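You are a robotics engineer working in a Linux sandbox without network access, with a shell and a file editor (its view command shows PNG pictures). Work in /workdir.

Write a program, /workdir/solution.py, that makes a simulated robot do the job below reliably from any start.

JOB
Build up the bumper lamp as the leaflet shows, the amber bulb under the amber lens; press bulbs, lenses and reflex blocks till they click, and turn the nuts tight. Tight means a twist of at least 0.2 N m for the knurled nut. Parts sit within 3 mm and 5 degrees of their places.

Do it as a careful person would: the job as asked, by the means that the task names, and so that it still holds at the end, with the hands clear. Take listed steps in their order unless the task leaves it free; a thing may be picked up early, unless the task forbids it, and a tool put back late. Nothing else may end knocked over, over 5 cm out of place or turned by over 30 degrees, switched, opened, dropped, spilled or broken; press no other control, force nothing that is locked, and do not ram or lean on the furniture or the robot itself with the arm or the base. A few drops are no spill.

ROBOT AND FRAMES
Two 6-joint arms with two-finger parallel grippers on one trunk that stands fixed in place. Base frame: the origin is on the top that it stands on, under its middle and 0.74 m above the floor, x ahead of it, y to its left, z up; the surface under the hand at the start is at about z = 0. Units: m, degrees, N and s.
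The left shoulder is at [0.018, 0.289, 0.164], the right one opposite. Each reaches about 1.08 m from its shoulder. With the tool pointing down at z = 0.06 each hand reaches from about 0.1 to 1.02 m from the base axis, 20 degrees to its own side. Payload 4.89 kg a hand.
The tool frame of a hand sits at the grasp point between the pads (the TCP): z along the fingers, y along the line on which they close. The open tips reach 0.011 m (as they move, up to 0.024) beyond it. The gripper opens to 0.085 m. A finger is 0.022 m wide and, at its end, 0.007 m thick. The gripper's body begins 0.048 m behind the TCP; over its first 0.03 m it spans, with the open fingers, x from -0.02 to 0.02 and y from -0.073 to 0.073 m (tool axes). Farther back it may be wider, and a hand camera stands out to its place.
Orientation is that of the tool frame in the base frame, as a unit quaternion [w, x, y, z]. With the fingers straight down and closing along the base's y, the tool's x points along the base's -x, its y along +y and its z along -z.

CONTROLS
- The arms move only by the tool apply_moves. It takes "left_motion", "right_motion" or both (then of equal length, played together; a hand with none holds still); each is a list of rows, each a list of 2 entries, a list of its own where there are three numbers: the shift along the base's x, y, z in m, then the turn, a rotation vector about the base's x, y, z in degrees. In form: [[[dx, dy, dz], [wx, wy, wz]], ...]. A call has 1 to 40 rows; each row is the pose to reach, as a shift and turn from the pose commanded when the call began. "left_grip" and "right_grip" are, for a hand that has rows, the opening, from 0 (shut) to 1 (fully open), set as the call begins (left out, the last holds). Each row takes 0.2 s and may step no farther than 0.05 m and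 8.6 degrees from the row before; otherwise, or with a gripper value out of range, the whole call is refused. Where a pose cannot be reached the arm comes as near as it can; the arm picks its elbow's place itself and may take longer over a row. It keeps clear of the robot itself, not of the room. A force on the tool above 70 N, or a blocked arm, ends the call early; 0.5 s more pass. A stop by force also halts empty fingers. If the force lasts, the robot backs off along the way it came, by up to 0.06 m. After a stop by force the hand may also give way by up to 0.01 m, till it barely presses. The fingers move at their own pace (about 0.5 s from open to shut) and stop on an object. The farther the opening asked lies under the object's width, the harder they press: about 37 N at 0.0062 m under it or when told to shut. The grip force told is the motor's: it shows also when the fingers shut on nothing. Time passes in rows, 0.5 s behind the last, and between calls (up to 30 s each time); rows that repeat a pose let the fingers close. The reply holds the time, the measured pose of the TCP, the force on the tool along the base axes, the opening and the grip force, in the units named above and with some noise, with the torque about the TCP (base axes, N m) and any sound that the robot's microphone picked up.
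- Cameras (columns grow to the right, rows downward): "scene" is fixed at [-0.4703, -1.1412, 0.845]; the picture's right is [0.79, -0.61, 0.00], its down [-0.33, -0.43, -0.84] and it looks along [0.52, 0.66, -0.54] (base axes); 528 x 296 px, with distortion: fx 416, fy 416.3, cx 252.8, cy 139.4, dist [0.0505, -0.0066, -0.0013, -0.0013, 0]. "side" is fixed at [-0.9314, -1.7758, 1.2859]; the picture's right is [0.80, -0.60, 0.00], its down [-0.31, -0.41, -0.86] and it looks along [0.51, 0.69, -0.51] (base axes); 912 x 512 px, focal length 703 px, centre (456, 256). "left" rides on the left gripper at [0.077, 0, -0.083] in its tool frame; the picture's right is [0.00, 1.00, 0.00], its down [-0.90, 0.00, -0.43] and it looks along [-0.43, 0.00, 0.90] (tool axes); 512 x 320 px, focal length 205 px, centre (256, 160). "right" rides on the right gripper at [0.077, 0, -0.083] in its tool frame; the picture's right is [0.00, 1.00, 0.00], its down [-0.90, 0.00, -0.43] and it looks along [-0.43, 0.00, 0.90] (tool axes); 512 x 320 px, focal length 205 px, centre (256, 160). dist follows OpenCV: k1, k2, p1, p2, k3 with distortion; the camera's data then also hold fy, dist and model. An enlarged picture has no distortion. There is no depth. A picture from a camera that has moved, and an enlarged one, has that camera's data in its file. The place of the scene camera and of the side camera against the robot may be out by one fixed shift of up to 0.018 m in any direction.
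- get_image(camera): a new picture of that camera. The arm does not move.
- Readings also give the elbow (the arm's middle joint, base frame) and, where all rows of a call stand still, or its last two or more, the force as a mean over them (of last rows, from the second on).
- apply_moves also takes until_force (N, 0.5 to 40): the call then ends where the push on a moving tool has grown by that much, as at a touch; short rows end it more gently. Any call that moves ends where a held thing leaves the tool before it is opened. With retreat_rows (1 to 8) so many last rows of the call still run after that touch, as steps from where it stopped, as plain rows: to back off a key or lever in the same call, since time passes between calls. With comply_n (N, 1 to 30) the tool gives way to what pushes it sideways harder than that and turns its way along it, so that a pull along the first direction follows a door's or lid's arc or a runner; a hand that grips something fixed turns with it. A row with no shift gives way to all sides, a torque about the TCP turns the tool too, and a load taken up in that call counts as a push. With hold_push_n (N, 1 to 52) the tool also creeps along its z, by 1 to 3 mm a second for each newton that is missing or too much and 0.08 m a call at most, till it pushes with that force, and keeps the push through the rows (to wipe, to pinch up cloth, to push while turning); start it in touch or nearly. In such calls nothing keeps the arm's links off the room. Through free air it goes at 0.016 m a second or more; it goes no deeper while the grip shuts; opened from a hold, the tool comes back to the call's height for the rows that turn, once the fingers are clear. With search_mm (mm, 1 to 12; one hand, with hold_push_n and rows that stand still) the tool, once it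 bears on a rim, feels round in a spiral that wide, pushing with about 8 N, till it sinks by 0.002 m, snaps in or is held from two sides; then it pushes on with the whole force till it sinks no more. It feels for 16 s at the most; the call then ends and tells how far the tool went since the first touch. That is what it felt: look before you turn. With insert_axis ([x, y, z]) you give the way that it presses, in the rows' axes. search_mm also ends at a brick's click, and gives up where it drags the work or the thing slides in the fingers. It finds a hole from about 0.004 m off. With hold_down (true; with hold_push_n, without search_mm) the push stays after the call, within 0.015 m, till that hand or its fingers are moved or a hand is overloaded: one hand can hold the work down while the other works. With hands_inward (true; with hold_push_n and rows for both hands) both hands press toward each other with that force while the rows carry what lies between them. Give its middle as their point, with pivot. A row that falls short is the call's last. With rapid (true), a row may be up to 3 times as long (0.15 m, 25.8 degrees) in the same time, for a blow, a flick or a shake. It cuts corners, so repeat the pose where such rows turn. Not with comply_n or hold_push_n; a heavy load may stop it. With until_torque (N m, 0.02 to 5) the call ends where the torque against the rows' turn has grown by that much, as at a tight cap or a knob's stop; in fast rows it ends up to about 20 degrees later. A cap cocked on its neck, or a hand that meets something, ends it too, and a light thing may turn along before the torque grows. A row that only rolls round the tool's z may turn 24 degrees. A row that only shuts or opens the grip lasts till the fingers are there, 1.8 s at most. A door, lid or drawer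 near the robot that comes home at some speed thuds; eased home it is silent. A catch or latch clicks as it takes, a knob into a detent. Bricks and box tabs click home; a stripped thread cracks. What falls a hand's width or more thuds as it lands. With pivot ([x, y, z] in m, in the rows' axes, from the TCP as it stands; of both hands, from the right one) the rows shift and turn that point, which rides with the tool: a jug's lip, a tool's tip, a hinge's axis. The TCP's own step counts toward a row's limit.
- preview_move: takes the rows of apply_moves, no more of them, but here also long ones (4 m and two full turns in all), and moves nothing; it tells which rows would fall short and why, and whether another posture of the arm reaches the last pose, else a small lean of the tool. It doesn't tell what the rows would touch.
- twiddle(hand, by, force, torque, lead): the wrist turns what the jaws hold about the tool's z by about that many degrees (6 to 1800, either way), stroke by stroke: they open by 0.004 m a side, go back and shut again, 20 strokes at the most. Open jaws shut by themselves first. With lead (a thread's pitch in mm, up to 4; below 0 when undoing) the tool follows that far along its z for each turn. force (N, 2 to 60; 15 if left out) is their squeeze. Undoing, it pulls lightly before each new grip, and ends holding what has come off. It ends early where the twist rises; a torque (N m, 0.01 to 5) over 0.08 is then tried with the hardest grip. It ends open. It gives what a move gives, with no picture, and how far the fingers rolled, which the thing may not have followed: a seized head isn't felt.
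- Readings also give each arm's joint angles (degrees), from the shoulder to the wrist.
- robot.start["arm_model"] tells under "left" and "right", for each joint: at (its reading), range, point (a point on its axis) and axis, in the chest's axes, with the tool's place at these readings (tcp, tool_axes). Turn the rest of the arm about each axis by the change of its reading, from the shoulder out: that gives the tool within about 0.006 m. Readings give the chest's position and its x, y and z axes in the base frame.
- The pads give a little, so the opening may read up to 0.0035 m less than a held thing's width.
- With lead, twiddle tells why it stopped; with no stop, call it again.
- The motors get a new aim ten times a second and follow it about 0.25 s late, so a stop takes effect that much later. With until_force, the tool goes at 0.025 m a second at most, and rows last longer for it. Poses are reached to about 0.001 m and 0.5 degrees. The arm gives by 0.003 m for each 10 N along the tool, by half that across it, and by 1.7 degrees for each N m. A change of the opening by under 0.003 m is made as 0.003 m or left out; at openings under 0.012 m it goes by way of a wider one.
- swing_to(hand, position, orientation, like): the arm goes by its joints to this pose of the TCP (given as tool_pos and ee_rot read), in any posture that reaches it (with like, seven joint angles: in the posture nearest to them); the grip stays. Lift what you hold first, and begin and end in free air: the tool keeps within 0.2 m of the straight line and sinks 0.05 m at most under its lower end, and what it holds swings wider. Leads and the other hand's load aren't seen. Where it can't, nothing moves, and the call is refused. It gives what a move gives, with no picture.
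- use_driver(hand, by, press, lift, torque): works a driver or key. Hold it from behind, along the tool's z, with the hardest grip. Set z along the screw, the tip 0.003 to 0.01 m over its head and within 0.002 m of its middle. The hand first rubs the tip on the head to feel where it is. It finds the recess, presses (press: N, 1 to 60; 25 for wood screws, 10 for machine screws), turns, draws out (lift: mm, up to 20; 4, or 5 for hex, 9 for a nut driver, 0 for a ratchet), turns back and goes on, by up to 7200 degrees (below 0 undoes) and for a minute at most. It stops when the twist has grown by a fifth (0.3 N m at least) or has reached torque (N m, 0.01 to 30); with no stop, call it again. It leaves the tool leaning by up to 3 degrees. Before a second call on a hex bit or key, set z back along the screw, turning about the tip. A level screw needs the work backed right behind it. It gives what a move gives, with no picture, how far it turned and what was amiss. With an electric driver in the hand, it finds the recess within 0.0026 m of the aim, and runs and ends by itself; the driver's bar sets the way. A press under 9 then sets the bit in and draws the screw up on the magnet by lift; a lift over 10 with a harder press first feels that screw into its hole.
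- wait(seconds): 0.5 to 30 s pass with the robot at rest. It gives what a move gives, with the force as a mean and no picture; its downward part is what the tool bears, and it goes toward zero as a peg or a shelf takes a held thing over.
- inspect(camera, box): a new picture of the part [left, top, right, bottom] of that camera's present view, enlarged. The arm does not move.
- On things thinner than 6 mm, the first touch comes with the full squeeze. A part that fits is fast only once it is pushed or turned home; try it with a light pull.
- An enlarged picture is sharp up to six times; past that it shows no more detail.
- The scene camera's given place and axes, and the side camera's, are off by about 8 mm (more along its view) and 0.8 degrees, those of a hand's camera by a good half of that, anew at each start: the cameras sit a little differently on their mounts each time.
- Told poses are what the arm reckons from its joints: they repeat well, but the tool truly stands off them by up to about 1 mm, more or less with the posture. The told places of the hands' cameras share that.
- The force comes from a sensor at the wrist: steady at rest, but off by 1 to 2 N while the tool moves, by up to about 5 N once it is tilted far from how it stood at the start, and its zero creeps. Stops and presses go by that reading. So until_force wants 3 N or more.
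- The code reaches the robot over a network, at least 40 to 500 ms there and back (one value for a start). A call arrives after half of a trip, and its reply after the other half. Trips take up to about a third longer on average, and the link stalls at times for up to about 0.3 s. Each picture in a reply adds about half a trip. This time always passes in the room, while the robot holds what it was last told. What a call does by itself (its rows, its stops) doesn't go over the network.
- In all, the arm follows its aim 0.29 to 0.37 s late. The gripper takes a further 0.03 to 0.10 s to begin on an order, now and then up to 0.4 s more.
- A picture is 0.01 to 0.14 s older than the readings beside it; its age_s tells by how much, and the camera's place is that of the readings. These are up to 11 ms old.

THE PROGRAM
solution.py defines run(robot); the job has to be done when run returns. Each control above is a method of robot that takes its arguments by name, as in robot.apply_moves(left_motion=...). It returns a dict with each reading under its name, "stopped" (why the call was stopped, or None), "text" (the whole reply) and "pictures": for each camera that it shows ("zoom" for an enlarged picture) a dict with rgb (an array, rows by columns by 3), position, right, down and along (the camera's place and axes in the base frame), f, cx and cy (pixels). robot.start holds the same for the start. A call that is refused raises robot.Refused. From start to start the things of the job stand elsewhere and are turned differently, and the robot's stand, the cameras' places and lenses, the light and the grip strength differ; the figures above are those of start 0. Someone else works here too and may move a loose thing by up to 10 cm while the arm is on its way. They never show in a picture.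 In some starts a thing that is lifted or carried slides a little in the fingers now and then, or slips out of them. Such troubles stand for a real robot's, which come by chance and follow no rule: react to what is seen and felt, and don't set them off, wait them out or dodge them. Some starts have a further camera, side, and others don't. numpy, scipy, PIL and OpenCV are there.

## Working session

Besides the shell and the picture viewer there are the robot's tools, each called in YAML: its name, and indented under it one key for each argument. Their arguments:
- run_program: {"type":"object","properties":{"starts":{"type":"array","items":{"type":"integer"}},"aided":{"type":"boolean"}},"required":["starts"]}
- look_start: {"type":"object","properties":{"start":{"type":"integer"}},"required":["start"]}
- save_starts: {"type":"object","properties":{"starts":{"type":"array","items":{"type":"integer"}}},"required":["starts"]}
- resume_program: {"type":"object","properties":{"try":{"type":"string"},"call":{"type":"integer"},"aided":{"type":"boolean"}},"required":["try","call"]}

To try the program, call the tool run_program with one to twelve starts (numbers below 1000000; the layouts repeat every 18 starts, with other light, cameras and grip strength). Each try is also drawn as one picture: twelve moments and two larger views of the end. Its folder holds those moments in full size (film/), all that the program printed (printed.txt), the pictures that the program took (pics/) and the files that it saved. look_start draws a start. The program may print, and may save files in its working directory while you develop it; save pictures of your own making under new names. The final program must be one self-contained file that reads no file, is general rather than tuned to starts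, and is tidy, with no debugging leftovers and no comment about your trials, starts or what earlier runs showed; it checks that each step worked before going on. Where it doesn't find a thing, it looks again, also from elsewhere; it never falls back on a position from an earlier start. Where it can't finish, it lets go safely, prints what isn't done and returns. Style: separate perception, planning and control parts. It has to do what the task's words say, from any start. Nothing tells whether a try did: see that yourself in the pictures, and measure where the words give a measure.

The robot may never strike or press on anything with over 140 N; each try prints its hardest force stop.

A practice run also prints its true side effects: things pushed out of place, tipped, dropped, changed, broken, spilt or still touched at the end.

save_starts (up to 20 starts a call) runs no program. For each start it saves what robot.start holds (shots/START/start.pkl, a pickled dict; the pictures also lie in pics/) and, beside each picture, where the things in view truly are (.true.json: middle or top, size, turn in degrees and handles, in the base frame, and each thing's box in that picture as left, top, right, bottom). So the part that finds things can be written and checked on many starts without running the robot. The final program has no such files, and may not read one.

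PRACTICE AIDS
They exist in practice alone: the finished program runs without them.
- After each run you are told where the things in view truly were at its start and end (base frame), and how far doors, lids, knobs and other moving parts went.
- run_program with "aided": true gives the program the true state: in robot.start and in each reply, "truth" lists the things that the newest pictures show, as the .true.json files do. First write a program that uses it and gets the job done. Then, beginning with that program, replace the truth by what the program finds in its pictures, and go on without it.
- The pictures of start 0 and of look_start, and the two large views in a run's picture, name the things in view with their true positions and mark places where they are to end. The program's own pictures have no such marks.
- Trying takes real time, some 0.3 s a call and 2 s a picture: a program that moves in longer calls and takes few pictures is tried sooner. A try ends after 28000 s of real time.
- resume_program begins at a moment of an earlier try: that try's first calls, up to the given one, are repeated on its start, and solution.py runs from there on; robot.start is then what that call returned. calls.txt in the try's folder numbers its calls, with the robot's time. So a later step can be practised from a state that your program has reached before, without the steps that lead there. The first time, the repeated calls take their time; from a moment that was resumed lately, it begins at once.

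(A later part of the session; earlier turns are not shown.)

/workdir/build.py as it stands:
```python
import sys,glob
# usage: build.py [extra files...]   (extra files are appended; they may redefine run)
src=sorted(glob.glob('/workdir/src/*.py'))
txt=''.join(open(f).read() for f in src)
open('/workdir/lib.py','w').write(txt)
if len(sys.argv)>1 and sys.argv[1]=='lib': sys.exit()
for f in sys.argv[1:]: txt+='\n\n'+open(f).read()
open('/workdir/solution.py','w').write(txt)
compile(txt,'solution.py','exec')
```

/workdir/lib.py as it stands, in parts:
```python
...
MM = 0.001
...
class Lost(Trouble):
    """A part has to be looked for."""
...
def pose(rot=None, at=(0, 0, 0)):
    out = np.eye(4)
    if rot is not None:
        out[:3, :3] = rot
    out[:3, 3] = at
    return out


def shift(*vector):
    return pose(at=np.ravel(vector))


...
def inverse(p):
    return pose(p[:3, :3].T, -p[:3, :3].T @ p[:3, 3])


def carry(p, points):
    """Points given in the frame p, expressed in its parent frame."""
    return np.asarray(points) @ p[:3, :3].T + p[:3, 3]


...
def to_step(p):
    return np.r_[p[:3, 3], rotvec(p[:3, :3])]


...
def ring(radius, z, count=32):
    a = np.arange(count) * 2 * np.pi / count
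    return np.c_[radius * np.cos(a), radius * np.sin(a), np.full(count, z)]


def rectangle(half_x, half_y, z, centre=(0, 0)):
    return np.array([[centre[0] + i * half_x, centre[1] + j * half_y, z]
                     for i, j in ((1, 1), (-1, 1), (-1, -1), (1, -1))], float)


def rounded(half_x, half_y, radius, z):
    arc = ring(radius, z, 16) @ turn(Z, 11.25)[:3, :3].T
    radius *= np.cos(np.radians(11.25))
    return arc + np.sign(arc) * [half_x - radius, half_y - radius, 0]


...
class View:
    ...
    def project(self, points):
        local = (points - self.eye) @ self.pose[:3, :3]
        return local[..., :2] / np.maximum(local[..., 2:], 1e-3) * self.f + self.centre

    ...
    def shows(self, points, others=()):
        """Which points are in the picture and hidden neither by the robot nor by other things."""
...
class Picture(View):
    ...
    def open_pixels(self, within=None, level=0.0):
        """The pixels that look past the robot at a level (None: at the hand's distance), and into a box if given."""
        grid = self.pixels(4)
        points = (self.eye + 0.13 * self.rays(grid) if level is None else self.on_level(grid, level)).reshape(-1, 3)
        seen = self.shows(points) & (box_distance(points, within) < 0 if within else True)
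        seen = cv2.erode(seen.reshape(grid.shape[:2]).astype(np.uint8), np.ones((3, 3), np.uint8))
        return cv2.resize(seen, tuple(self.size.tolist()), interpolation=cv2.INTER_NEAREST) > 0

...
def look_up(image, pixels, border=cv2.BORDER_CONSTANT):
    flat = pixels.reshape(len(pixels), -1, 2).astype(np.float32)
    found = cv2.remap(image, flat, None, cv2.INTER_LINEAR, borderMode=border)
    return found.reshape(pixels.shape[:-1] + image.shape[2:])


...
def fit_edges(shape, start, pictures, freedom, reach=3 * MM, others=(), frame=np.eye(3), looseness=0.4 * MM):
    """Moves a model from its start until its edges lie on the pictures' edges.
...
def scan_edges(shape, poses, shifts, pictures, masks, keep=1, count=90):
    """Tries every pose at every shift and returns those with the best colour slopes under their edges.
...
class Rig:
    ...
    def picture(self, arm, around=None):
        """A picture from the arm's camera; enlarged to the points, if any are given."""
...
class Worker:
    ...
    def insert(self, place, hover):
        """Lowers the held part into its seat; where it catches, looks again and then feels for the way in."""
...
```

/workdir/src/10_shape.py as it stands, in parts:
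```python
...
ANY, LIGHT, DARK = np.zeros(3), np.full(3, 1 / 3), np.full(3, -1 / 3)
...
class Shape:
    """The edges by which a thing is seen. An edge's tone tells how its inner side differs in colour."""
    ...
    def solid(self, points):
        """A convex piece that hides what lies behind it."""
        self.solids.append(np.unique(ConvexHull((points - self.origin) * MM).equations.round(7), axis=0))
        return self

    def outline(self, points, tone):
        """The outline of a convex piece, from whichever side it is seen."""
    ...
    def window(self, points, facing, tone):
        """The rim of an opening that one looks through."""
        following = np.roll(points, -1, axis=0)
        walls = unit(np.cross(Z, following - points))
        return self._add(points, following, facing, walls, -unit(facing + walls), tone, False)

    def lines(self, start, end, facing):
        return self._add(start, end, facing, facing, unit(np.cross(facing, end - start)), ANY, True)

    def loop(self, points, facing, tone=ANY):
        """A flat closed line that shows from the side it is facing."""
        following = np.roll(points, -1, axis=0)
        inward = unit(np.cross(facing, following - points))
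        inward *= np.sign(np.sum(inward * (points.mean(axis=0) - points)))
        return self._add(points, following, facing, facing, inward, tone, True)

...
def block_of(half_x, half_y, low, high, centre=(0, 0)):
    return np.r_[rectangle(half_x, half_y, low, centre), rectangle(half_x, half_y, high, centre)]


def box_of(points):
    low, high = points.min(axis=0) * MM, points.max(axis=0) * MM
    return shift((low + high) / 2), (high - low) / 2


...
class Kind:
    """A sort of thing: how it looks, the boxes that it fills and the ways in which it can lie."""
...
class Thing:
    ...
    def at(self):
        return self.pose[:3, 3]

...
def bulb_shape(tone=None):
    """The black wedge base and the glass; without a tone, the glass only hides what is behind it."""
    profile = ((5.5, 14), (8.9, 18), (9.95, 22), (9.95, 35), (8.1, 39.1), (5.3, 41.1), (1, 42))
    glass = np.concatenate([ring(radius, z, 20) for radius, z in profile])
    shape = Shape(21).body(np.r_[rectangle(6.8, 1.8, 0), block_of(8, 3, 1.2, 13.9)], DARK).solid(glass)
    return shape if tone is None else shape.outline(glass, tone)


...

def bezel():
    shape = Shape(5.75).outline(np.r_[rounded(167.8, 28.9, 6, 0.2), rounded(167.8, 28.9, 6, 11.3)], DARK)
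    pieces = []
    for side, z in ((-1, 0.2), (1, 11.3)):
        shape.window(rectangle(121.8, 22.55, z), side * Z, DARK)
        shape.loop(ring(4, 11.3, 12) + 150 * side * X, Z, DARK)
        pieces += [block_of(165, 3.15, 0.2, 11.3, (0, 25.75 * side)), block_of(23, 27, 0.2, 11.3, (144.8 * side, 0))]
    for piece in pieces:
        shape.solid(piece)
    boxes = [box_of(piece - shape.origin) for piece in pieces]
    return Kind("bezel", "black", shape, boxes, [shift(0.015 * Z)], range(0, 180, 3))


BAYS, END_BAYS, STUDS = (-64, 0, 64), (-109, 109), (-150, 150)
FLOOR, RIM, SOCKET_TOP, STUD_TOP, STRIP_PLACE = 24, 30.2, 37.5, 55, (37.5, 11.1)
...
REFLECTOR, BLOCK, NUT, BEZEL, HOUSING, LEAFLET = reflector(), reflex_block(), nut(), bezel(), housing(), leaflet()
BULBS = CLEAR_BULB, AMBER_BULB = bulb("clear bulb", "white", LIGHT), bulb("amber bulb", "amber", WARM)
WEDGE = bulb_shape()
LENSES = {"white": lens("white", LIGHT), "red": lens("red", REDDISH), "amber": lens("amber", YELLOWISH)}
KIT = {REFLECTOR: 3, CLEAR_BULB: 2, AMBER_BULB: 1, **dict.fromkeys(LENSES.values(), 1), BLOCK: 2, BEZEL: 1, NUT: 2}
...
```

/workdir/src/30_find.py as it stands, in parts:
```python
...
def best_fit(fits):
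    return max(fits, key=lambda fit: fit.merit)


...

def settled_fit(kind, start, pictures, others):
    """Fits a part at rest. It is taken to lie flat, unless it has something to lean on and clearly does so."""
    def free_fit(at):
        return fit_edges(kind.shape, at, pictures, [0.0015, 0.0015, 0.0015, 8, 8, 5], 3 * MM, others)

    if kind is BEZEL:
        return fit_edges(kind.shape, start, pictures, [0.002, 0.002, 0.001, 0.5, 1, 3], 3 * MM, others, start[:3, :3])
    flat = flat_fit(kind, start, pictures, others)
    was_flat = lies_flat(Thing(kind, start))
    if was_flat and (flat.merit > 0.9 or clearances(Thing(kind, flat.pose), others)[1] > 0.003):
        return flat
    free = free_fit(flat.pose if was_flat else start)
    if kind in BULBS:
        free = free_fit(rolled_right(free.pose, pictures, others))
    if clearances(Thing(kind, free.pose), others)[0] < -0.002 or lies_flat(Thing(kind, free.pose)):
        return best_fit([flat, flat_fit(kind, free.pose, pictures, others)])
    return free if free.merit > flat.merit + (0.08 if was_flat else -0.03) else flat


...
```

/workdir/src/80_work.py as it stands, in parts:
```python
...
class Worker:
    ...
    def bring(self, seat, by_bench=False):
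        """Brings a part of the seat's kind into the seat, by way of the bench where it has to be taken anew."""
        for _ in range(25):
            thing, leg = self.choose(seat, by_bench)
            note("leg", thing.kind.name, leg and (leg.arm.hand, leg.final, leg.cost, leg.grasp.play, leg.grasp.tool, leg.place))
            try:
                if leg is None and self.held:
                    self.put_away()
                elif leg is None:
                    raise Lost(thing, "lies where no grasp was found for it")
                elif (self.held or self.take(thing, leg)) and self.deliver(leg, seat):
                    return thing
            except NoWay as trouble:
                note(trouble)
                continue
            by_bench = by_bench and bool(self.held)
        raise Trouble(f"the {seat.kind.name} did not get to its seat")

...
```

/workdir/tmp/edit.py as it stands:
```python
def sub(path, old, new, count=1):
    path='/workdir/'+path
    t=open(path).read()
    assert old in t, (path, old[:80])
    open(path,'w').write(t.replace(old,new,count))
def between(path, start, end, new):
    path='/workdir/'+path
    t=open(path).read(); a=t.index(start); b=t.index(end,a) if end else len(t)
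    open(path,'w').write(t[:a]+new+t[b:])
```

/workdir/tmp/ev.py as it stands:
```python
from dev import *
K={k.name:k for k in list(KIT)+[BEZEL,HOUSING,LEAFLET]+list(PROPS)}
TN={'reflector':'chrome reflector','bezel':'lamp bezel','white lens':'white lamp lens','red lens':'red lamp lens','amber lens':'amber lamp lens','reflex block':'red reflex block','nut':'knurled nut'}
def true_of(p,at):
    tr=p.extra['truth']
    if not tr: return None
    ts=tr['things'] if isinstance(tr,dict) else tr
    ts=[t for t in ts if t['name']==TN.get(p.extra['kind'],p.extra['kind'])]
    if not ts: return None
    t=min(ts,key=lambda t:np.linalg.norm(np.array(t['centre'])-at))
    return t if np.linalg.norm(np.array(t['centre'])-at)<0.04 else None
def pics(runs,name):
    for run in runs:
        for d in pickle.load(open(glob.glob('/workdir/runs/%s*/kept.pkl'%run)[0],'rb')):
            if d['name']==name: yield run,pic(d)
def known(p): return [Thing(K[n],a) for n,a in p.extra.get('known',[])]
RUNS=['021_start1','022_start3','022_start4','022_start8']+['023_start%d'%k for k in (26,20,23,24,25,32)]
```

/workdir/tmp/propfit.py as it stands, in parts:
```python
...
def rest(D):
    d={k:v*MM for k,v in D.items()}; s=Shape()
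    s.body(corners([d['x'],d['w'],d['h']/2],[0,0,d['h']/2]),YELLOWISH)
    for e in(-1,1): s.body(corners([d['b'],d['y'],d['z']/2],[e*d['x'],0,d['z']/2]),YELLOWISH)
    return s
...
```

```bash
cd /workdir && cat tmp/edit.py && python3 - <<'E'
import sys; sys.path.insert(0,'tmp')
from edit import *
sub('src/10_shape.py','''def bezel():
    shape = Shape(5.75).outline(np.r_[rounded(167.8, 28.9, 6, 0.2), rounded(167.8, 28.9, 6, 11.3)], DARK)
    pieces = []
    for side, z in ((-1, 0.2), (1, 11.3)):
        shape.window(rectangle(121.8, 22.55, z), side * Z, DARK)
        shape.loop(ring(4, 11.3, 12) + 150 * side * X, Z, DARK)
        pieces += [block_of(165, 3.15, 0.2, 11.3, (0, 25.75 * side)), block_of(23, 27, 0.2, 11.3, (144.8 * side, 0))]
    for piece in pieces:
        shape.solid(piece)
    boxes = [box_of(piece - shape.origin) for piece in pieces]
''','''def bezel(mirroring=False):
    """Seen steeply from above, the long walls of its window mirror the bench, so that only their top edges show."""
    shape = Shape(5.75).outline(np.r_[rounded(167.8, 28.9, 6, 0.2), rounded(167.8, 28.9, 6, 11.3)], DARK)
    pieces = []
    for side, z in ((-1, 0.2), (1, 11.3)):
        shape.window(rectangle(121.8, 25.5 if mirroring and side < 0 else 22.55, z), side * Z, DARK)
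        shape.loop(ring(4, 11.3, 12) + 150 * side * X, Z, DARK)
        pieces += [block_of(165, 3.15, 0.2, 11.3, (0, 25.75 * side)), block_of(23, 27, 0.2, 11.3, (144.8 * side, 0))]
    for piece in pieces:
        shape.solid(piece)
    boxes = [box_of(piece - shape.origin) for piece in pieces]
''')
E
git status 2>/dev/null | head -1
```

```text
def sub(path, old, new, count=1):
    path='/workdir/'+path
    t=open(path).read()
    assert old in t, (path, old[:80])
    open(path,'w').write(t.replace(old,new,count))
def between(path, start, end, new):
    path='/workdir/'+path
    t=open(path).read(); a=t.index(start); b=t.index(end,a) if end else len(t)
    open(path,'w').write(t[:a]+new+t[b:])
```

```bash
cd /workdir && python3 - <<'E'
import sys; sys.path.insert(0,'tmp')
from edit import *
between('src/10_shape.py','def bezel(mirroring=False):','BAYS, END_BAYS','''def bezel():
    shape = Shape(5.75).outline(np.r_[rounded(167.8, 28.9, 6, 0.2), rounded(167.8, 28.9, 6, 11.3)], DARK)
    pieces = []
    for side, z in ((-1, 0.2), (1, 11.3)):
        shape.window(rectangle(121.8, 22.55, z), side * Z, DARK)
        shape.loop(ring(4, 11.3, 12) + 150 * side * X, Z, DARK)
        pieces += [block_of(165, 3.15, 0.2, 11.3, (0, 25.75 * side)), block_of(23, 27, 0.2, 11.3, (144.8 * side, 0))]
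    for piece in pieces:
        shape.solid(piece)
    boxes = [box_of(piece - shape.origin) for piece in pieces]
    return Kind("bezel", "black", shape, boxes, [shift(0.015 * Z)], range(0, 180, 3))


def mirroring(bezel_shape):
    """The bezel for when its window's long walls mirror the bench, so that their top edges show instead."""
    shape, window = copy.deepcopy(bezel_shape), rectangle(121.8, 22.55, 11.3)
    other = np.any(np.abs(shape.edges[:, 3, 1:2]) < 0.999, axis=1) | (np.abs(shape.edges[:, 0, 1]) > 0.025)
    shape.edges, shape.creases = shape.edges[other], shape.creases[other]
    return shape.lines(window[::2], window[1::2], Z)


''')
sub('src/10_shape.py','WEDGE = bulb_shape()\n','WEDGE, MIRRORING_BEZEL = bulb_shape(), mirroring(BEZEL.shape)\n')
sub('src/30_find.py','''def settled_fit(kind, start, pictures, others):''','''def bezel_fit(start, pictures, others):
    """Fits the bezel at rest. Its long edges fit wherever it lies along them, so that place is sought as well."""
    def fitted(at):
        return best_fit([fit_edges(shape, at, pictures, [0.002, 0.002, 0.001, 0.5, 1, 3], 3 * MM, others, at[:3, :3])
                         for shape in (BEZEL.shape, MIRRORING_BEZEL)])

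    first, masks = fitted(start), [picture.open_pixels() for picture in pictures]
    shifts = np.outer(sorted(np.arange(-0.11, 0.11, 0.002), key=abs), first.pose[:3, 0])
    second = fitted(scan_edges(MIRRORING_BEZEL, [first.pose], shifts, pictures, masks, count=300)[0])
    return second if second.score > first.score + 0.03 else first


def settled_fit(kind, start, pictures, others):''')
sub('src/30_find.py','''        return fit_edges(kind.shape, start, pictures, [0.002, 0.002, 0.001, 0.5, 1, 3], 3 * MM, others, start[:3, :3])
''','''        return bezel_fit(start, pictures, others)
''')
E
python3 build.py lib; cd tmp; cat > t20.py <<'E'
from ev import *
print(len(BEZEL.shape.edges),len(MIRRORING_BEZEL.edges))
for run,p in pics(['024_start20']+RUNS,'refit'):
    if p.extra['kind']!='bezel': continue
    kn=known(p); at=p.extra['at']
    f=settled_fit(BEZEL,at,[p],kn)
    out=[]
    for d in (-.09,-.06,-.03,-.012,.012,.03,.06,.09):
        g=settled_fit(BEZEL,at@shift(d,0,0),[p],kn)
        out.append('%.0f/%.2f'%((inverse(f.pose)@g.pose)[0,3]*1e3,g.score))
    print(run,p.extra['call'],'%.2f %.2f'%(f.score,f.merit),to_step(inverse(at)@f.pose)*U,' '.join(out))
E
python3 t20.py
```

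```text
80 78
024_start20 433 0.87 0.76 [ 0.01  0.01  0.03 -0.    0.01  0.  ] 0/0.87 -15/0.84 38/0.85 0/0.87 0/0.88 30/0.84 -0/0.87 -0/0.87
024_start20 451 0.87 0.74 [-0.   -0.02 -0.38  0.   -0.08  0.02] 0/0.88 0/0.88 -30/0.76 37/0.78 12/0.83 30/0.78 60/0.84 89/0.79
024_start20 469 0.93 0.81 [-0.01  0.09 -0.08 -0.03 -0.02  0.04] 0/0.93 0/0.93 0/0.93 0/0.93 0/0.93 -0/0.93 -23/0.84 -0/0.93
024_start20 484 0.88 0.76 [-0.04  0.03 -0.03 -0.   -0.03  0.01] 0/0.88 0/0.88 0/0.88 0/0.88 0/0.88 0/0.88 -22/0.80 -0/0.87
024_start20 504 0.90 0.76 [-0.05  0.01  0.06 -0.01 -0.04  0.02] 0/0.90 0/0.90 0/0.90 0/0.90 0/0.90 -0/0.90 0/0.90 -0/0.90
024_start20 525 0.86 0.70 [-0.08  0.09 -0.2  -0.01  0.06  0.07] 0/0.86 0/0.86 -0/0.86 0/0.86 -0/0.86 0/0.86 0/0.86 -0/0.86
024_start20 533 0.85 0.69 [-0.04  0.07  0.04 -0.    0.01  0.06] 0/0.85 0/0.85 -0/0.85 -0/0.85 -0/0.85 -0/0.85 0/0.85 -0/0.85
021_start1 934 0.92 0.78 [-0.   -0.07  0.07 -0.01  0.03 -0.05] 0/0.92 0/0.92 0/0.92 0/0.92 0/0.92 -0/0.92 0/0.92 0/0.92
022_start3 538 0.86 0.75 [ 0.06 -0.03  0.11  0.04  0.05  0.01] -16/0.84 -16/0.84 -16/0.84 -16/0.84 0/0.86 30/0.85 0/0.86 90/0.85
022_start3 540 0.84 0.72 [-0.05  0.01  0.08  0.03 -0.06  0.02] -15/0.83 -15/0.83 -15/0.83 -15/0.83 12/0.82 30/0.82 60/0.82 89/0.85
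022_start3 542 0.87 0.75 [-0.   -0.03  0.13  0.04 -0.01 -0.01] -15/0.83 -15/0.83 -15/0.83 38/0.87 12/0.82 30/0.85 60/0.84 90/0.85
022_start3 544 0.84 0.72 [-0.07  0.01  0.21 -0.12 -0.05  0.03] -16/0.81 -16/0.81 -16/0.82 -16/0.82 12/0.81 30/0.81 60/0.81 90/0.85
022_start3 546 0.88 0.77 [-0.05  0.01  0.38  0.04 -0.18 -0.03] -15/0.84 39/0.88 38/0.87 48/0.85 38/0.87 30/0.86 60/0.85 90/0.86
022_start4 486 0.91 0.80 [ 0.02  0.08  0.22 -0.09 -0.1  -0.01] 0/0.91 0/0.91 -30/0.89 -0/0.91 0/0.91 -0/0.91 -0/0.91 -0/0.91
022_start4 488 0.91 0.80 [-0.09 -0.04 -0.09  0.03 -0.    0.02] 0/0.91 0/0.91 0/0.91 0/0.91 0/0.91 0/0.91 -0/0.92 -0/0.92
022_start4 490 0.90 0.79 [-0.02  0.17  0.55 -0.12 -0.09 -0.01] -0/0.89 0/0.89 0/0.89 0/0.89 -0/0.89 -0/0.89 -0/0.89 0/0.89
022_start4 492 0.91 0.80 [-0.03 -0.04 -0.14  0.05 -0.03  0.01] -0/0.91 -0/0.91 -0/0.91 -0/0.91 -0/0.91 0/0.91 -0/0.91 -0/0.91
022_start4 494 0.90 0.79 [ 0.01  0.02 -0.09 -0.02 -0.01 -0.04] 0/0.90 0/0.90 0/0.90 0/0.90 -0/0.90 -0/0.90 -0/0.90 -0/0.90
023_start26 454 0.84 0.69 [ 0.05 -0.04 -0.03  0.    0.05 -0.03] 0/0.84 0/0.84 0/0.84 0/0.84 0/0.84 -0/0.84 0/0.84 0/0.84
023_start20 433 0.87 0.76 [0.06 0.01 0.01 0.   0.09 0.01] -15/0.83 -15/0.83 38/0.84 37/0.84 12/0.83 0/0.87 -0/0.87 89/0.82
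023_start23 433 0.96 0.78 [ 0.01 -0.03  0.28  0.02  0.08 -0.01] -0/0.96 -0/0.96 -0/0.96 -0/0.96 -0/0.96 -0/0.96 0/0.96 -0/0.96
023_start24 748 0.91 0.73 [-0.   -0.04  0.08  0.01  0.06  0.01] 0/0.91 -0/0.91 -0/0.91 -0/0.91 0/0.91 0/0.91 0/0.91 0/0.91
023_start25 394 0.83 0.72 [-0.01 -0.03  0.46  0.02  0.16 -0.  ] -0/0.84 -0/0.84 -0/0.84 -0/0.84 -0/0.84 -0/0.84 -0/0.83 -0/0.83
023_start32 667 0.91 0.77 [ 0.03  0.16  0.07 -0.04 -0.02  0.07] -0/0.91 0/0.91 -0/0.91 -0/0.91 0/0.91 -0/0.91 -0/0.91 -2/0.75
```

```bash
cd /workdir && python3 - <<'E'
import sys; sys.path.insert(0,'tmp')
from edit import *
between('src/30_find.py','def bezel_fit(','def settled_fit(','''def bezel_fit(start, picture, others):
    """Fits the bezel at rest. Its long edges fit wherever it lies along them; its black end plates tell that."""
    def fitted(at):
        return best_fit([fit_edges(shape, at, [picture], [0.002, 0.002, 0.001, 0.5, 1, 3], 3 * MM, others, at[:3, :3])
                         for shape in (BEZEL.shape, MIRRORING_BEZEL)])

    def shades(y):
        points = carry(fit.pose, (np.outer(along, X) + [0, y, 5.6]) * MM)
        return look_up(picture.smooth, picture.project(points)).mean(axis=1), picture.shows(points, others)

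    fit, along = fitted(start), np.arange(-290, 291)
    rails = np.concatenate([shade[seen & (np.abs(along) < 50)] for shade, seen in map(shades, (-26, 26))])
    if len(rails) == 0:
        return fit
    black = sum(np.where(shade < np.median(rails) + 12, 1, -1) * seen for shade, seen in map(shades, (-12, 12))) / 2
    span = np.abs(np.arange(-180, 181))
    match = np.correlate(black, np.select([span > 168, span > 122, span > 90], [-1, 1, -1]))
    best, middle = np.argmax(match), len(match) // 2
    return fitted(fit.pose @ shift((best - middle) * MM * X)) if match[best] > match[middle] + 12 else fit


''')
sub('src/30_find.py','return bezel_fit(start, pictures, others)','return bezel_fit(start, pictures[-1], others)')
E
python3 build.py lib; cd tmp; python3 t20.py
```

```text
80 78
024_start20 433 0.82 0.69 [56.01  0.    0.02  0.    0.    0.01] -81/0.77 -81/0.77 -86/0.74 -68/0.78 -0/0.83 -1/0.82 4/0.83 -0/0.82
024_start20 451 0.87 0.74 [-0.   -0.02 -0.38  0.   -0.08  0.02] -0/0.88 -0/0.88 -0/0.88 0/0.88 0/0.88 0/0.88 0/0.88 -0/0.88
024_start20 469 0.93 0.81 [-0.01  0.09 -0.08 -0.03 -0.02  0.04] -20/0.84 0/0.93 -30/0.90 -12/0.85 -46/0.86 -46/0.86 -46/0.85 0/0.93
024_start20 484 0.88 0.76 [-0.04  0.03 -0.03 -0.   -0.03  0.01] 0/0.88 0/0.88 -30/0.83 -12/0.81 -46/0.82 -46/0.82 -46/0.83 0/0.88
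024_start20 504 0.90 0.76 [-0.05  0.01  0.06 -0.01 -0.04  0.02] 0/0.90 -16/0.77 0/0.90 0/0.90 0/0.90 0/0.90 0/0.90 0/0.90
024_start20 525 0.86 0.70 [-0.08  0.09 -0.2  -0.01  0.06  0.07] 0/0.86 0/0.86 0/0.86 0/0.86 0/0.86 0/0.86 0/0.86 0/0.86
024_start20 533 0.85 0.69 [-0.04  0.07  0.04 -0.    0.01  0.06] 0/0.85 0/0.85 0/0.85 0/0.85 12/0.77 0/0.85 0/0.85 0/0.85
021_start1 934 0.92 0.78 [-0.   -0.07  0.07 -0.01  0.03 -0.05] 0/0.92 0/0.92 0/0.92 0/0.92 0/0.92 0/0.92 0/0.92 0/0.92
022_start3 538 0.79 0.68 [-25.39  -0.05   0.21   0.07   0.09   0.02] -0/0.72 -1/0.72 -5/0.73 0/0.80 0/0.80 55/0.85 77/0.84 77/0.83
022_start3 540 0.77 0.65 [-22.71   0.01   0.07   0.05  -0.08  -0.  ] -1/0.75 -0/0.76 -1/0.76 11/0.77 -0/0.77 -1/0.73 -0/0.77 77/0.82
022_start3 542 0.73 0.65 [-24.99  -0.05   0.19   0.07   0.03   0.01] 0/0.73 0/0.73 -4/0.74 13/0.77 0/0.73 25/0.87 48/0.82 77/0.86
022_start3 544 0.73 0.63 [-23.93  -0.     0.14  -0.21  -0.06   0.03] 0/0.74 0/0.73 -6/0.70 0/0.74 -1/0.70 0/0.73 78/0.83 77/0.82
022_start3 546 0.74 0.66 [-25.14   0.02   0.43   0.06  -0.18  -0.03] 0/0.76 -0/0.74 -5/0.74 13/0.78 79/0.86 25/0.88 49/0.88 50/0.89
022_start4 486 0.84 0.73 [-25.01   0.12   0.3   -0.17  -0.13  -0.02] -2/0.84 -2/0.84 -5/0.89 -0/0.84 -0/0.84 -2/0.84 -0/0.84 25/0.91
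022_start4 488 0.84 0.73 [-26.59  -0.02  -0.21   0.06   0.1    0.03] 2/0.83 2/0.83 -3/0.87 0/0.84 -0/0.84 -0/0.84 -0/0.84 6/0.84
022_start4 490 0.90 0.79 [-0.02  0.17  0.55 -0.12 -0.09 -0.01] -27/0.82 -26/0.83 -30/0.86 -12/0.86 0/0.89 0/0.89 0/0.89 0/0.89
022_start4 492 0.82 0.72 [-28.06  -0.03  -0.28   0.08  -0.05   0.  ] 2/0.83 2/0.83 -2/0.85 -0/0.82 -1/0.83 -0/0.83 -1/0.84 8/0.83
022_start4 494 0.90 0.79 [ 0.01  0.02 -0.09 -0.02 -0.01 -0.04] -26/0.81 -26/0.81 -30/0.85 -12/0.84 -27/0.81 -26/0.81 0/0.90 0/0.90
023_start26 454 0.80 0.65 [14.28 -0.04 -0.09 -0.    0.03 -0.03] -14/0.84 -14/0.84 -0/0.80 -0/0.80 -0/0.81 0/0.80 0/0.81 0/0.80
023_start20 433 0.79 0.68 [-25.02   0.01   0.04   0.     0.07  -0.  ] -0/0.80 -0/0.79 -5/0.72 13/0.77 -0/0.80 -0/0.79 85/0.81 80/0.82
023_start23 433 0.96 0.78 [ 0.01 -0.03  0.28  0.02  0.08 -0.01] -0/0.96 -0/0.96 -0/0.96 -0/0.96 -0/0.96 -0/0.96 21/0.84 -0/0.96
023_start24 748 0.91 0.73 [-0.   -0.04  0.08  0.01  0.06  0.01] -8/0.87 -7/0.87 -7/0.87 -12/0.81 -7/0.87 -7/0.87 -0/0.91 -0/0.91
023_start25 394 0.83 0.72 [-0.01 -0.03  0.46  0.02  0.16 -0.  ] -0/0.84 -0/0.84 -0/0.84 -12/0.75 -0/0.84 -0/0.84 -0/0.84 -0/0.83
023_start32 667 0.91 0.77 [ 0.03  0.16  0.07 -0.04 -0.02  0.07] 0/0.91 0/0.91 0/0.91 0/0.91 0/0.91 0/0.91 0/0.91 0/0.91
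```

```bash
cd /workdir && python3 - <<'E'
import sys; sys.path.insert(0,'tmp')
from edit import *
between('src/30_find.py','def bezel_fit(','def settled_fit(','')
sub('src/30_find.py','''        return bezel_fit(start, pictures[-1], others)
''','''        freedom = [0.002, 0.002, 0.001, 0.5, 1, 3]
        return best_fit([fit_edges(shape, start, pictures, freedom, 3 * MM, others, start[:3, :3])
                         for shape in (kind.shape, MIRRORING_BEZEL)])
''')
sub('src/80_work.py','''            by_bench = by_bench and bool(self.held)
''','''            if by_bench and not self.held and thing.kind is BEZEL:
                raise Lost(thing, "has to be measured from end to end")
            by_bench = by_bench and bool(self.held)
''')
E
python3 build.py lib; cd tmp; cat > t22.py <<'E'
from ev import *
import collections
g=collections.defaultdict(list)
for run,p in pics(RUNS[4:],'refit'):
    k=K[p.extra['kind']]; kn=known(p); at=p.extra['at']
    t=true_of(p,at[:3,3])
    err=np.linalg.norm(at[:3,3]-t['centre'])*1e3 if t else 99
    f=settled_fit(k,at,[p],kn)
    g[k.name].append((f.merit,f.score,f.seen,err,run,p.extra['call']))
for k,v in g.items():
    v.sort(); print(k,len(v),'median %.2f'%np.median([x[0] for x in v]))
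    for x in v[:5]: print('    merit %.2f score %.2f seen %.2f err %.1f %s %d'%x)
E
time python3 t22.py
```

```text
reflector 22 median 0.84
    merit 0.66 score 0.66 seen 1.00 err 1.5 023_start20 119
    merit 0.69 score 0.69 seen 1.00 err 0.9 023_start32 87
    merit 0.70 score 0.75 seen 0.88 err 0.6 023_start23 112
    merit 0.76 score 0.76 seen 1.00 err 1.0 023_start23 95
    merit 0.76 score 0.76 seen 1.00 err 0.9 023_start26 122
clear bulb 16 median 0.95
    merit 0.88 score 0.95 seen 0.86 err 1.6 023_start26 167
    merit 0.89 score 0.89 seen 1.00 err 0.8 023_start26 136
    merit 0.93 score 0.93 seen 1.00 err 0.9 023_start25 162
    merit 0.93 score 0.93 seen 1.00 err 0.7 023_start32 144
    merit 0.95 score 0.95 seen 1.00 err 0.3 023_start24 158
amber bulb 24 median 0.86
    merit 0.26 score 0.26 seen 1.00 err 99.0 023_start24 273
    merit 0.33 score 0.99 seen 0.11 err 39.6 023_start24 388
    merit 0.34 score 0.99 seen 0.12 err 99.0 023_start24 367
    merit 0.41 score 0.99 seen 0.17 err 99.0 023_start24 446
    merit 0.42 score 0.99 seen 0.18 err 99.0 023_start24 346
white lens 25 median 0.86
    merit 0.03 score 0.03 seen 1.00 err 99.0 023_start23 246
    merit 0.54 score 0.54 seen 1.00 err 1.3 023_start32 435
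    merit 0.58 score 0.58 seen 1.00 err 0.7 023_start23 243
    merit 0.59 score 0.59 seen 1.00 err 2.1 023_start26 231
    merit 0.62 score 0.62 seen 1.00 err 1.0 023_start23 252
red lens 24 median 0.95
    merit 0.83 score 0.83 seen 1.00 err 0.3 023_start24 530
    merit 0.89 score 0.89 seen 1.00 err 0.6 023_start32 511
    merit 0.90 score 0.90 seen 1.00 err 1.5 023_start23 295
    merit 0.92 score 0.92 seen 1.00 err 0.9 023_start32 488
    merit 0.92 score 0.92 seen 1.00 err 0.6 023_start25 263
amber lens 23 median 0.91
    merit 0.84 score 0.84 seen 1.00 err 0.4 023_start24 586
    merit 0.85 score 0.85 seen 1.00 err 0.3 023_start23 329
    merit 0.86 score 0.86 seen 1.00 err 0.6 023_start26 310
    merit 0.86 score 0.86 seen 1.00 err 0.2 023_start25 297
    merit 0.87 score 0.87 seen 1.00 err 1.6 023_start23 333
reflex block 36 median 0.83
    merit 0.52 score 0.52 seen 1.00 err 6.7 023_start26 424
    merit 0.64 score 0.64 seen 1.00 err 0.3 023_start25 334
    merit 0.66 score 0.66 seen 1.00 err 0.6 023_start26 366
    merit 0.67 score 0.67 seen 1.00 err 1.8 023_start20 407
    merit 0.67 score 0.67 seen 1.00 err 2.1 023_start25 338
bezel 6 median 0.74
    merit 0.69 score 0.84 seen 0.66 err 2.1 023_start26 454
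    merit 0.72 score 0.83 seen 0.74 err 0.6 023_start25 394
    merit 0.73 score 0.91 seen 0.64 err 1.7 023_start24 748
    merit 0.76 score 0.87 seen 0.76 err 1.5 023_start20 433
    merit 0.77 score 0.91 seen 0.72 err 0.6 023_start32 667
nut 17 median 0.90
    merit 0.80 score 0.80 seen 1.00 err 0.7 023_start23 479
    merit 0.87 score 0.87 seen 1.00 err 0.7 023_start20 490
    merit 0.89 score 0.89 seen 1.00 err 1.0 023_start25 413
    merit 0.89 score 0.89 seen 1.00 err 0.9 023_start32 685
    merit 0.89 score 0.89 seen 1.00 err 0.6 023_start25 424
real	0m33.486s
user	0m33.432s
sys	0m0.240s
```

```bash
cd /workdir && python3 build.py exp/common.py && rm -rf src_025 && cp -r src src_025
```

```text
(no output)
```

run_program:
  starts: [18,27,28,29,30,49]
  aided: true

```text
start 18: the program ran to its end; ended at 1409 s after 489 calls; force stops 0; side effects: none; picture: runs/025_start18/film.png
truly, at the start (base frame, m): chrome reflector middle [0.157, 0.263, 0.01], turned -166.0 degrees; chrome reflector middle [0.08, 0.103, 0.01], turned -142.0 degrees; chrome reflector middle [0.413, 0.12, 0.01], turned 53.0 degrees; lamp bezel middle [0.401, -0.132, 0.015], turned 93.0 degrees; amber bulb middle [0.123, 0.023, 0.01], turned -84.0 degrees; clear bulb middle [0.092, -0.191, 0.01], turned 85.0 degrees; clear bulb middle [0.397, 0.294, 0.01], turned -18.0 degrees; amber lamp lens middle [0.261, -0.672, 0.022], turned 151.0 degrees; red lamp lens middle [0.451, -0.424, 0.022], turned 88.0 degrees; white lamp lens middle [0.089, -0.272, 0.022], turned -62.0 degrees; red reflex block middle [0.493, -0.612, 0.013], turned 158.0 degrees; red reflex block middle [0.062, -0.575, 0.013], turned -34.0 degrees; knurled nut middle [0.29, -0.399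, 0.008], turned 87.0 degrees; knurled nut middle [0.262, -0.556, 0.008], turned 104.0 degrees; parts box middle [0.645, -0.67, 0.05], turned -86.0 degrees; leaflet middle [0.607, -0.153, 0.133], turned -87.0 degrees
truly, at the end (base frame, m): chrome reflector middle [0.25, -0.086, 0.034], turned -90.0 degrees; chrome reflector middle [0.25, -0.214, 0.034], turned 90.0 degrees; chrome reflector middle [0.25, -0.151, 0.034], turned -90.0 degrees; lamp bezel middle [0.25, -0.149, 0.036], turned 90.0 degrees; amber bulb middle [0.25, -0.086, 0.049], turned 89.0 degrees; clear bulb middle [0.25, -0.214, 0.049], turned 90.0 degrees; clear bulb middle [0.25, -0.15, 0.049], turned -91.0 degrees; amber lamp lens middle [0.25, -0.086, 0.051], turned 90.0 degrees; red lamp lens middle [0.25, -0.15, 0.051], turned 90.0 degrees; white lamp lens middle [0.25, -0.214, 0.051], turned 90.0 degrees; red reflex block middle [0.25, -0.259, 0.037], turned -90.0 degrees; red reflex block middle [0.25, -0.041, 0.037], turned -89.0 degrees; knurled nut middle [0.25, -0.3, 0.05], turned -94.0 degrees; knurled nut middle [0.25, 0.0, 0.049], turned 32.0 degrees
The lamp is built up.

start 27: the program ran to its end; ended at 1427 s after 485 calls; force stops 0; side effects: none; picture: runs/025_start27/film.png
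truly, at the start (base frame, m): chrome reflector middle [0.162, 0.023, 0.01], turned 171.0 degrees; chrome reflector middle [0.074, -0.124, 0.01], turned 104.0 degrees; chrome reflector middle [0.455, 0.182, 0.01], turned 127.0 degrees; lamp bezel middle [0.354, -0.248, 0.018], turned -89.0 degrees; amber bulb middle [0.252, 0.003, 0.01], turned -32.0 degrees; clear bulb middle [0.384, 0.234, 0.01], turned -162.0 degrees; clear bulb middle [0.437, -0.156, 0.01], turned -32.0 degrees; amber lamp lens middle [0.076, -0.629, 0.022], turned 104.0 degrees; red lamp lens middle [0.502, -0.701, 0.022], turned -31.0 degrees; white lamp lens middle [0.277, -0.534, 0.022], turned -30.0 degrees; red reflex block middle [0.159, -0.573, 0.013], turned -81.0 degrees; red reflex block middle [0.474, -0.496, 0.013], turned 172.0 degrees; knurled nut middle [0.486, -0.563, 0.008], turned -132.0 degrees; knurled nut middle [0.284, -0.614, 0.008], turned -168.0 degrees; leaflet middle [0.593, -0.244, 0.133], turned -92.0 degrees; bulb stand middle [0.315, 0.07, 0.008], turned -90.0 degrees
truly, at the end (base frame, m): chrome reflector middle [0.25, -0.25, 0.034], turned 90.0 degrees; chrome reflector middle [0.25, -0.314, 0.034], turned -90.0 degrees; lamp bezel middle [0.25, -0.25, 0.036], turned 90.0 degrees; amber lamp lens middle [0.25, -0.186, 0.051], turned 90.0 degrees; red lamp lens middle [0.25, -0.25, 0.051], turned -90.0 degrees; white lamp lens middle [0.25, -0.314, 0.051], turned 90.0 degrees; red reflex block middle [0.25, -0.141, 0.037], turned -90.0 degrees; red reflex block middle [0.25, -0.359, 0.037], turned 90.0 degrees; knurled nut middle [0.25, -0.1, 0.049], turned 4.0 degrees; knurled nut middle [0.25, -0.4, 0.05], turned 124.0 degrees
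The lamp is built up.

start 28: the program ran to its end; ended at 617 s after 208 calls; force stops 0; side effects: none; picture: runs/025_start28/film.png
truly, at the start (base frame, m): chrome reflector middle [0.173, 0.36, 0.01], turned 83.0 degrees; chrome reflector middle [0.418, 0.077, 0.01], turned -37.0 degrees; chrome reflector middle [0.205, 0.104, 0.01], turned 152.0 degrees; lamp bezel middle [0.428, -0.165, 0.012], turned -94.0 degrees; amber bulb middle [0.061, 0.163, 0.01], turned 178.0 degrees; clear bulb middle [0.142, 0.012, 0.01], turned 48.0 degrees; clear bulb middle [0.398, 0.225, 0.01], turned 142.0 degrees; amber lamp lens middle [0.28, -0.418, 0.022], turned -107.0 degrees; red lamp lens middle [0.104, -0.216, 0.022], turned 110.0 degrees; white lamp lens middle [0.4, -0.528, 0.022], turned 34.0 degrees; red reflex block middle [0.155, -0.534, 0.013], turned -90.0 degrees; red reflex block middle [0.288, -0.545, 0.013], turned 0.0 degrees; knurled nut middle [0.516, -0.469, 0.008], turned 31.0 degrees; knurled nut middle [0.224, -0.602, 0.008], turned -97.0 degrees; leaflet middle [0.604, -0.055, 0.133], turned -91.0 degrees; bezel rest middle [0.385, -0.155, 0.006], turned -93.0 degrees
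truly, at the end (base frame, m): chrome reflector middle [0.173, 0.36, 0.01], turned 83.0 degrees; chrome reflector middle [0.249, -0.151, 0.034], turned 90.0 degrees; chrome reflector middle [0.25, -0.213, 0.034], turned 90.0 degrees; lamp bezel middle [0.428, -0.165, 0.012], turned -94.0 degrees; amber bulb middle [0.061, 0.163, 0.01], turned 178.0 degrees; clear bulb middle [0.142, 0.012, 0.01], turned 48.0 degrees; clear bulb middle [0.398, 0.225, 0.01], turned 142.0 degrees; amber lamp lens middle [0.28, -0.418, 0.022], turned -107.0 degrees; red lamp lens middle [0.104, -0.216, 0.022], turned 110.0 degrees; white lamp lens middle [0.4, -0.528, 0.022], turned 34.0 degrees; red reflex block middle [0.155, -0.534, 0.013], turned -90.0 degrees; red reflex block middle [0.288, -0.545, 0.013], turned 0.0 degrees; knurled nut middle [0.516, -0.469, 0.008], turned 31.0 degrees; knurled nut middle [0.224, -0.602, 0.008], turned -97.0 degrees
Stopped: the reflector could not be found. Not fitted: reflector, clear bulb, clear bulb, amber bulb, white lens, red lens, amber lens, reflex block, reflex block, bezel, nut, nut.

start 29: the program ran to its end; ended at 1748 s after 1100 calls; force stops 0; side effects: none; picture: runs/025_start29/film.png
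truly, at the start (base frame, m): chrome reflector middle [0.356, 0.137, 0.01], turned -55.0 degrees; chrome reflector middle [0.196, 0.266, 0.01], turned 69.0 degrees; chrome reflector middle [0.194, 0.151, 0.01], turned -113.0 degrees; lamp bezel middle [0.336, -0.113, 0.018], turned -88.0 degrees; amber bulb middle [0.12, 0.18, 0.01], turned -141.0 degrees; clear bulb middle [0.406, 0.341, 0.01], turned -58.0 degrees; clear bulb middle [0.447, 0.249, 0.01], turned -149.0 degrees; amber lamp lens middle [0.105, -0.545, 0.022], turned -164.0 degrees; red lamp lens middle [0.342, -0.436, 0.022], turned -114.0 degrees; white lamp lens middle [0.334, -0.612, 0.022], turned -2.0 degrees; red reflex block middle [0.228, -0.446, 0.013], turned 96.0 degrees; knurled nut middle [0.431, -0.428, 0.008], turned 24.0 degrees; knurled nut middle [0.075, -0.608, 0.008], turned -11.0 degrees; leaflet middle [0.541, -0.14, 0.133], turned -96.0 degrees; bezel rest middle [0.336, -0.113, 0.006], turned -88.0 degrees; leaflet middle [0.886, -0.1, 0.133], turned 90.0 degrees
truly, at the end (base frame, m): chrome reflector middle [0.201, -0.1, 0.034], turned -90.0 degrees; chrome reflector middle [0.2, -0.035, 0.034], turned 90.0 degrees; chrome reflector middle [0.2, -0.165, 0.034], turned 90.0 degrees; lamp bezel middle [0.336, -0.113, 0.018], turned -88.0 degrees; amber bulb middle [0.12, 0.18, 0.01], turned -141.0 degrees; clear bulb middle [0.406, 0.341, 0.01], turned -58.0 degrees; clear bulb middle [0.468, 0.253, 0.01], turned -101.0 degrees; amber lamp lens middle [0.105, -0.545, 0.022], turned -164.0 degrees; red lamp lens middle [0.342, -0.436, 0.022], turned -114.0 degrees; white lamp lens middle [0.334, -0.612, 0.022], turned -2.0 degrees; red reflex block middle [0.228,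 -0.446, 0.013], turned 96.0 degrees; red reflex block middle [0.062, -0.236, 0.013], turned 135.0 degrees; knurled nut middle [0.431, -0.428, 0.008], turned 24.0 degrees; knurled nut middle [0.075, -0.608, 0.008], turned -11.0 degrees
While fitting the clear bulb: the clear bulb is not where it was.
While fitting the clear bulb: the clear bulb lies where no grasp was found for it.
While fitting the clear bulb: the clear bulb lies where no grasp was found for it.
While fitting the clear bulb: the clear bulb lies where no grasp was found for it.
While fitting the clear bulb: the clear bulb lies where no grasp was found for it.
While fitting the clear bulb: the clear bulb lies where no grasp was found for it.
While fitting the clear bulb: the clear bulb lies where no grasp was found for it.
While fitting the clear bulb: the clear bulb lies where no grasp was found for it.
While fitting the clear bulb: the clear bulb lies where no grasp was found for it.
While fitting the clear bulb: the clear bulb lies where no grasp was found for it.
While fitting the clear bulb: the clear bulb lies where no grasp was found for it.
While fitting the clear bulb: the clear bulb lies where no grasp was found for it.
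Stopped: the clear bulb could not be fitted. Not fitted: clear bulb, clear bulb, amber bulb, white lens, red lens, amber lens, reflex block, reflex block, bezel, nut, nut.

start 30: the program ran to its end; ended at 1492 s after 473 calls; force stops 0; side effects: none; picture: runs/025_start30/film.png
truly, at the start (base frame, m): chrome reflector middle [0.401, 0.346, 0.01], turned 134.0 degrees; chrome reflector middle [0.393, 0.495, 0.01], turned 121.0 degrees; chrome reflector middle [0.229, 0.512, 0.01], turned 92.0 degrees; lamp bezel middle [0.34, -0.012, 0.015], turned 93.0 degrees; amber bulb middle [0.399, 0.221, 0.01], turned -13.0 degrees; clear bulb middle [0.185, 0.351, 0.01], turned -157.0 degrees; clear bulb middle [0.339, 0.233, 0.01], turned -178.0 degrees; amber lamp lens middle [0.425, -0.126, 0.022], turned -94.0 degrees; red lamp lens middle [0.113, 0.089, 0.022], turned 85.0 degrees; white lamp lens middle [0.129, -0.157, 0.022], turned 29.0 degrees; red reflex block middle [0.442, 0.076, 0.013], turned -25.0 degrees; red reflex block middle [0.077, -0.254, 0.013], turned -85.0 degrees; knurled nut middle [0.432, -0.281, 0.008], turned 173.0 degrees; knurled nut middle [0.36, -0.299, 0.008], turned 160.0 degrees; leaflet middle [0.587, 0.025, 0.133], turned -89.0 degrees; spray can middle [0.665, 0.61, 0.1], turned -96.0 degrees
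truly, at the end (base frame, m): chrome reflector middle [0.251, -0.014, 0.034], turned 90.0 degrees; chrome reflector middle [0.25, 0.05, 0.034], turned -90.0 degrees; chrome reflector middle [0.25, 0.114, 0.034], turned -90.0 degrees; lamp bezel middle [0.249, 0.05, 0.036], turned 90.0 degrees; amber bulb middle [0.25, 0.114, 0.049], turned -91.0 degrees; clear bulb middle [0.25, 0.05, 0.049], turned -89.0 degrees; clear bulb middle [0.25, -0.014, 0.049], turned 89.0 degrees; amber lamp lens middle [0.25, 0.114, 0.051], turned -90.0 degrees; red lamp lens middle [0.25, 0.05, 0.051], turned 90.0 degrees; white lamp lens middle [0.25, -0.014, 0.051], turned -90.0 degrees; red reflex block middle [0.25, -0.059, 0.037], turned 90.0 degrees; red reflex block middle [0.25, 0.159, 0.037], turned -90.0 degrees; knurled nut middle [0.25, 0.2, 0.049], turned -17.0 degrees; knurled nut middle [0.25, -0.1, 0.049], turned 149.0 degrees
While fitting the white lens: the white lens is not where it was.
The lamp is built up.

start 49: the program ran to its end; ended at 1681 s after 543 calls; force stops 0; side effects: none; picture: runs/025_start49/film.png
truly, at the start (base frame, m): chrome reflector middle [0.404, 0.259, 0.01], turned 7.0 degrees; chrome reflector middle [0.116, 0.3, 0.01], turned 79.0 degrees; chrome reflector middle [0.128, -0.049, 0.01], turned 8.0 degrees; lamp bezel middle [0.394, -0.044, 0.015], turned -86.0 degrees; amber bulb middle [0.38, 0.378, 0.01], turned -4.0 degrees; clear bulb middle [0.164, 0.181, 0.01], turned -20.0 degrees; clear bulb middle [0.118, 0.029, 0.01], turned -41.0 degrees; amber lamp lens middle [0.352, -0.486, 0.022], turned 96.0 degrees; red lamp lens middle [0.21, -0.504, 0.022], turned -41.0 degrees; white lamp lens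 middle [0.283, -0.36, 0.022], turned 127.0 degrees; red reflex block middle [0.093, -0.132, 0.013], turned -51.0 degrees; red reflex block middle [0.34, -0.27, 0.013], turned -115.0 degrees; knurled nut middle [0.33, -0.636, 0.008], turned 50.0 degrees; knurled nut middle [0.462, -0.516, 0.008], turned -26.0 degrees; leaflet middle [0.59, -0.071, 0.133], turned -89.0 degrees; bezel rest middle [0.37, -0.1, 0.006], turned -90.0 degrees
truly, at the end (base frame, m): chrome reflector middle [0.25, -0.036, 0.034], turned 90.0 degrees; chrome reflector middle [0.25, -0.099, 0.034], turned 90.0 degrees; chrome reflector middle [0.25, -0.164, 0.034], turned -90.0 degrees; lamp bezel middle [0.25, -0.099, 0.036], turned -90.0 degrees; clear bulb middle [0.25, -0.164, 0.049], turned 88.0 degrees; clear bulb middle [0.25, -0.1, 0.049], turned 89.0 degrees; amber lamp lens middle [0.25, -0.036, 0.051], turned 90.0 degrees; red lamp lens middle [0.25, -0.1, 0.051], turned -90.0 degrees; white lamp lens middle [0.25, -0.164, 0.051], turned 90.0 degrees; red reflex block middle [0.25, -0.209, 0.037], turned -90.0 degrees; red reflex block middle [0.25, 0.009, 0.037], turned -91.0 degrees; knurled nut middle [0.25, 0.05, 0.049], turned -85.0 degrees; knurled nut middle [0.25, -0.25, 0.05], turned 55.0 degrees
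While fitting the reflector: something lies where the part was to be set down.
The lamp is built up.
```

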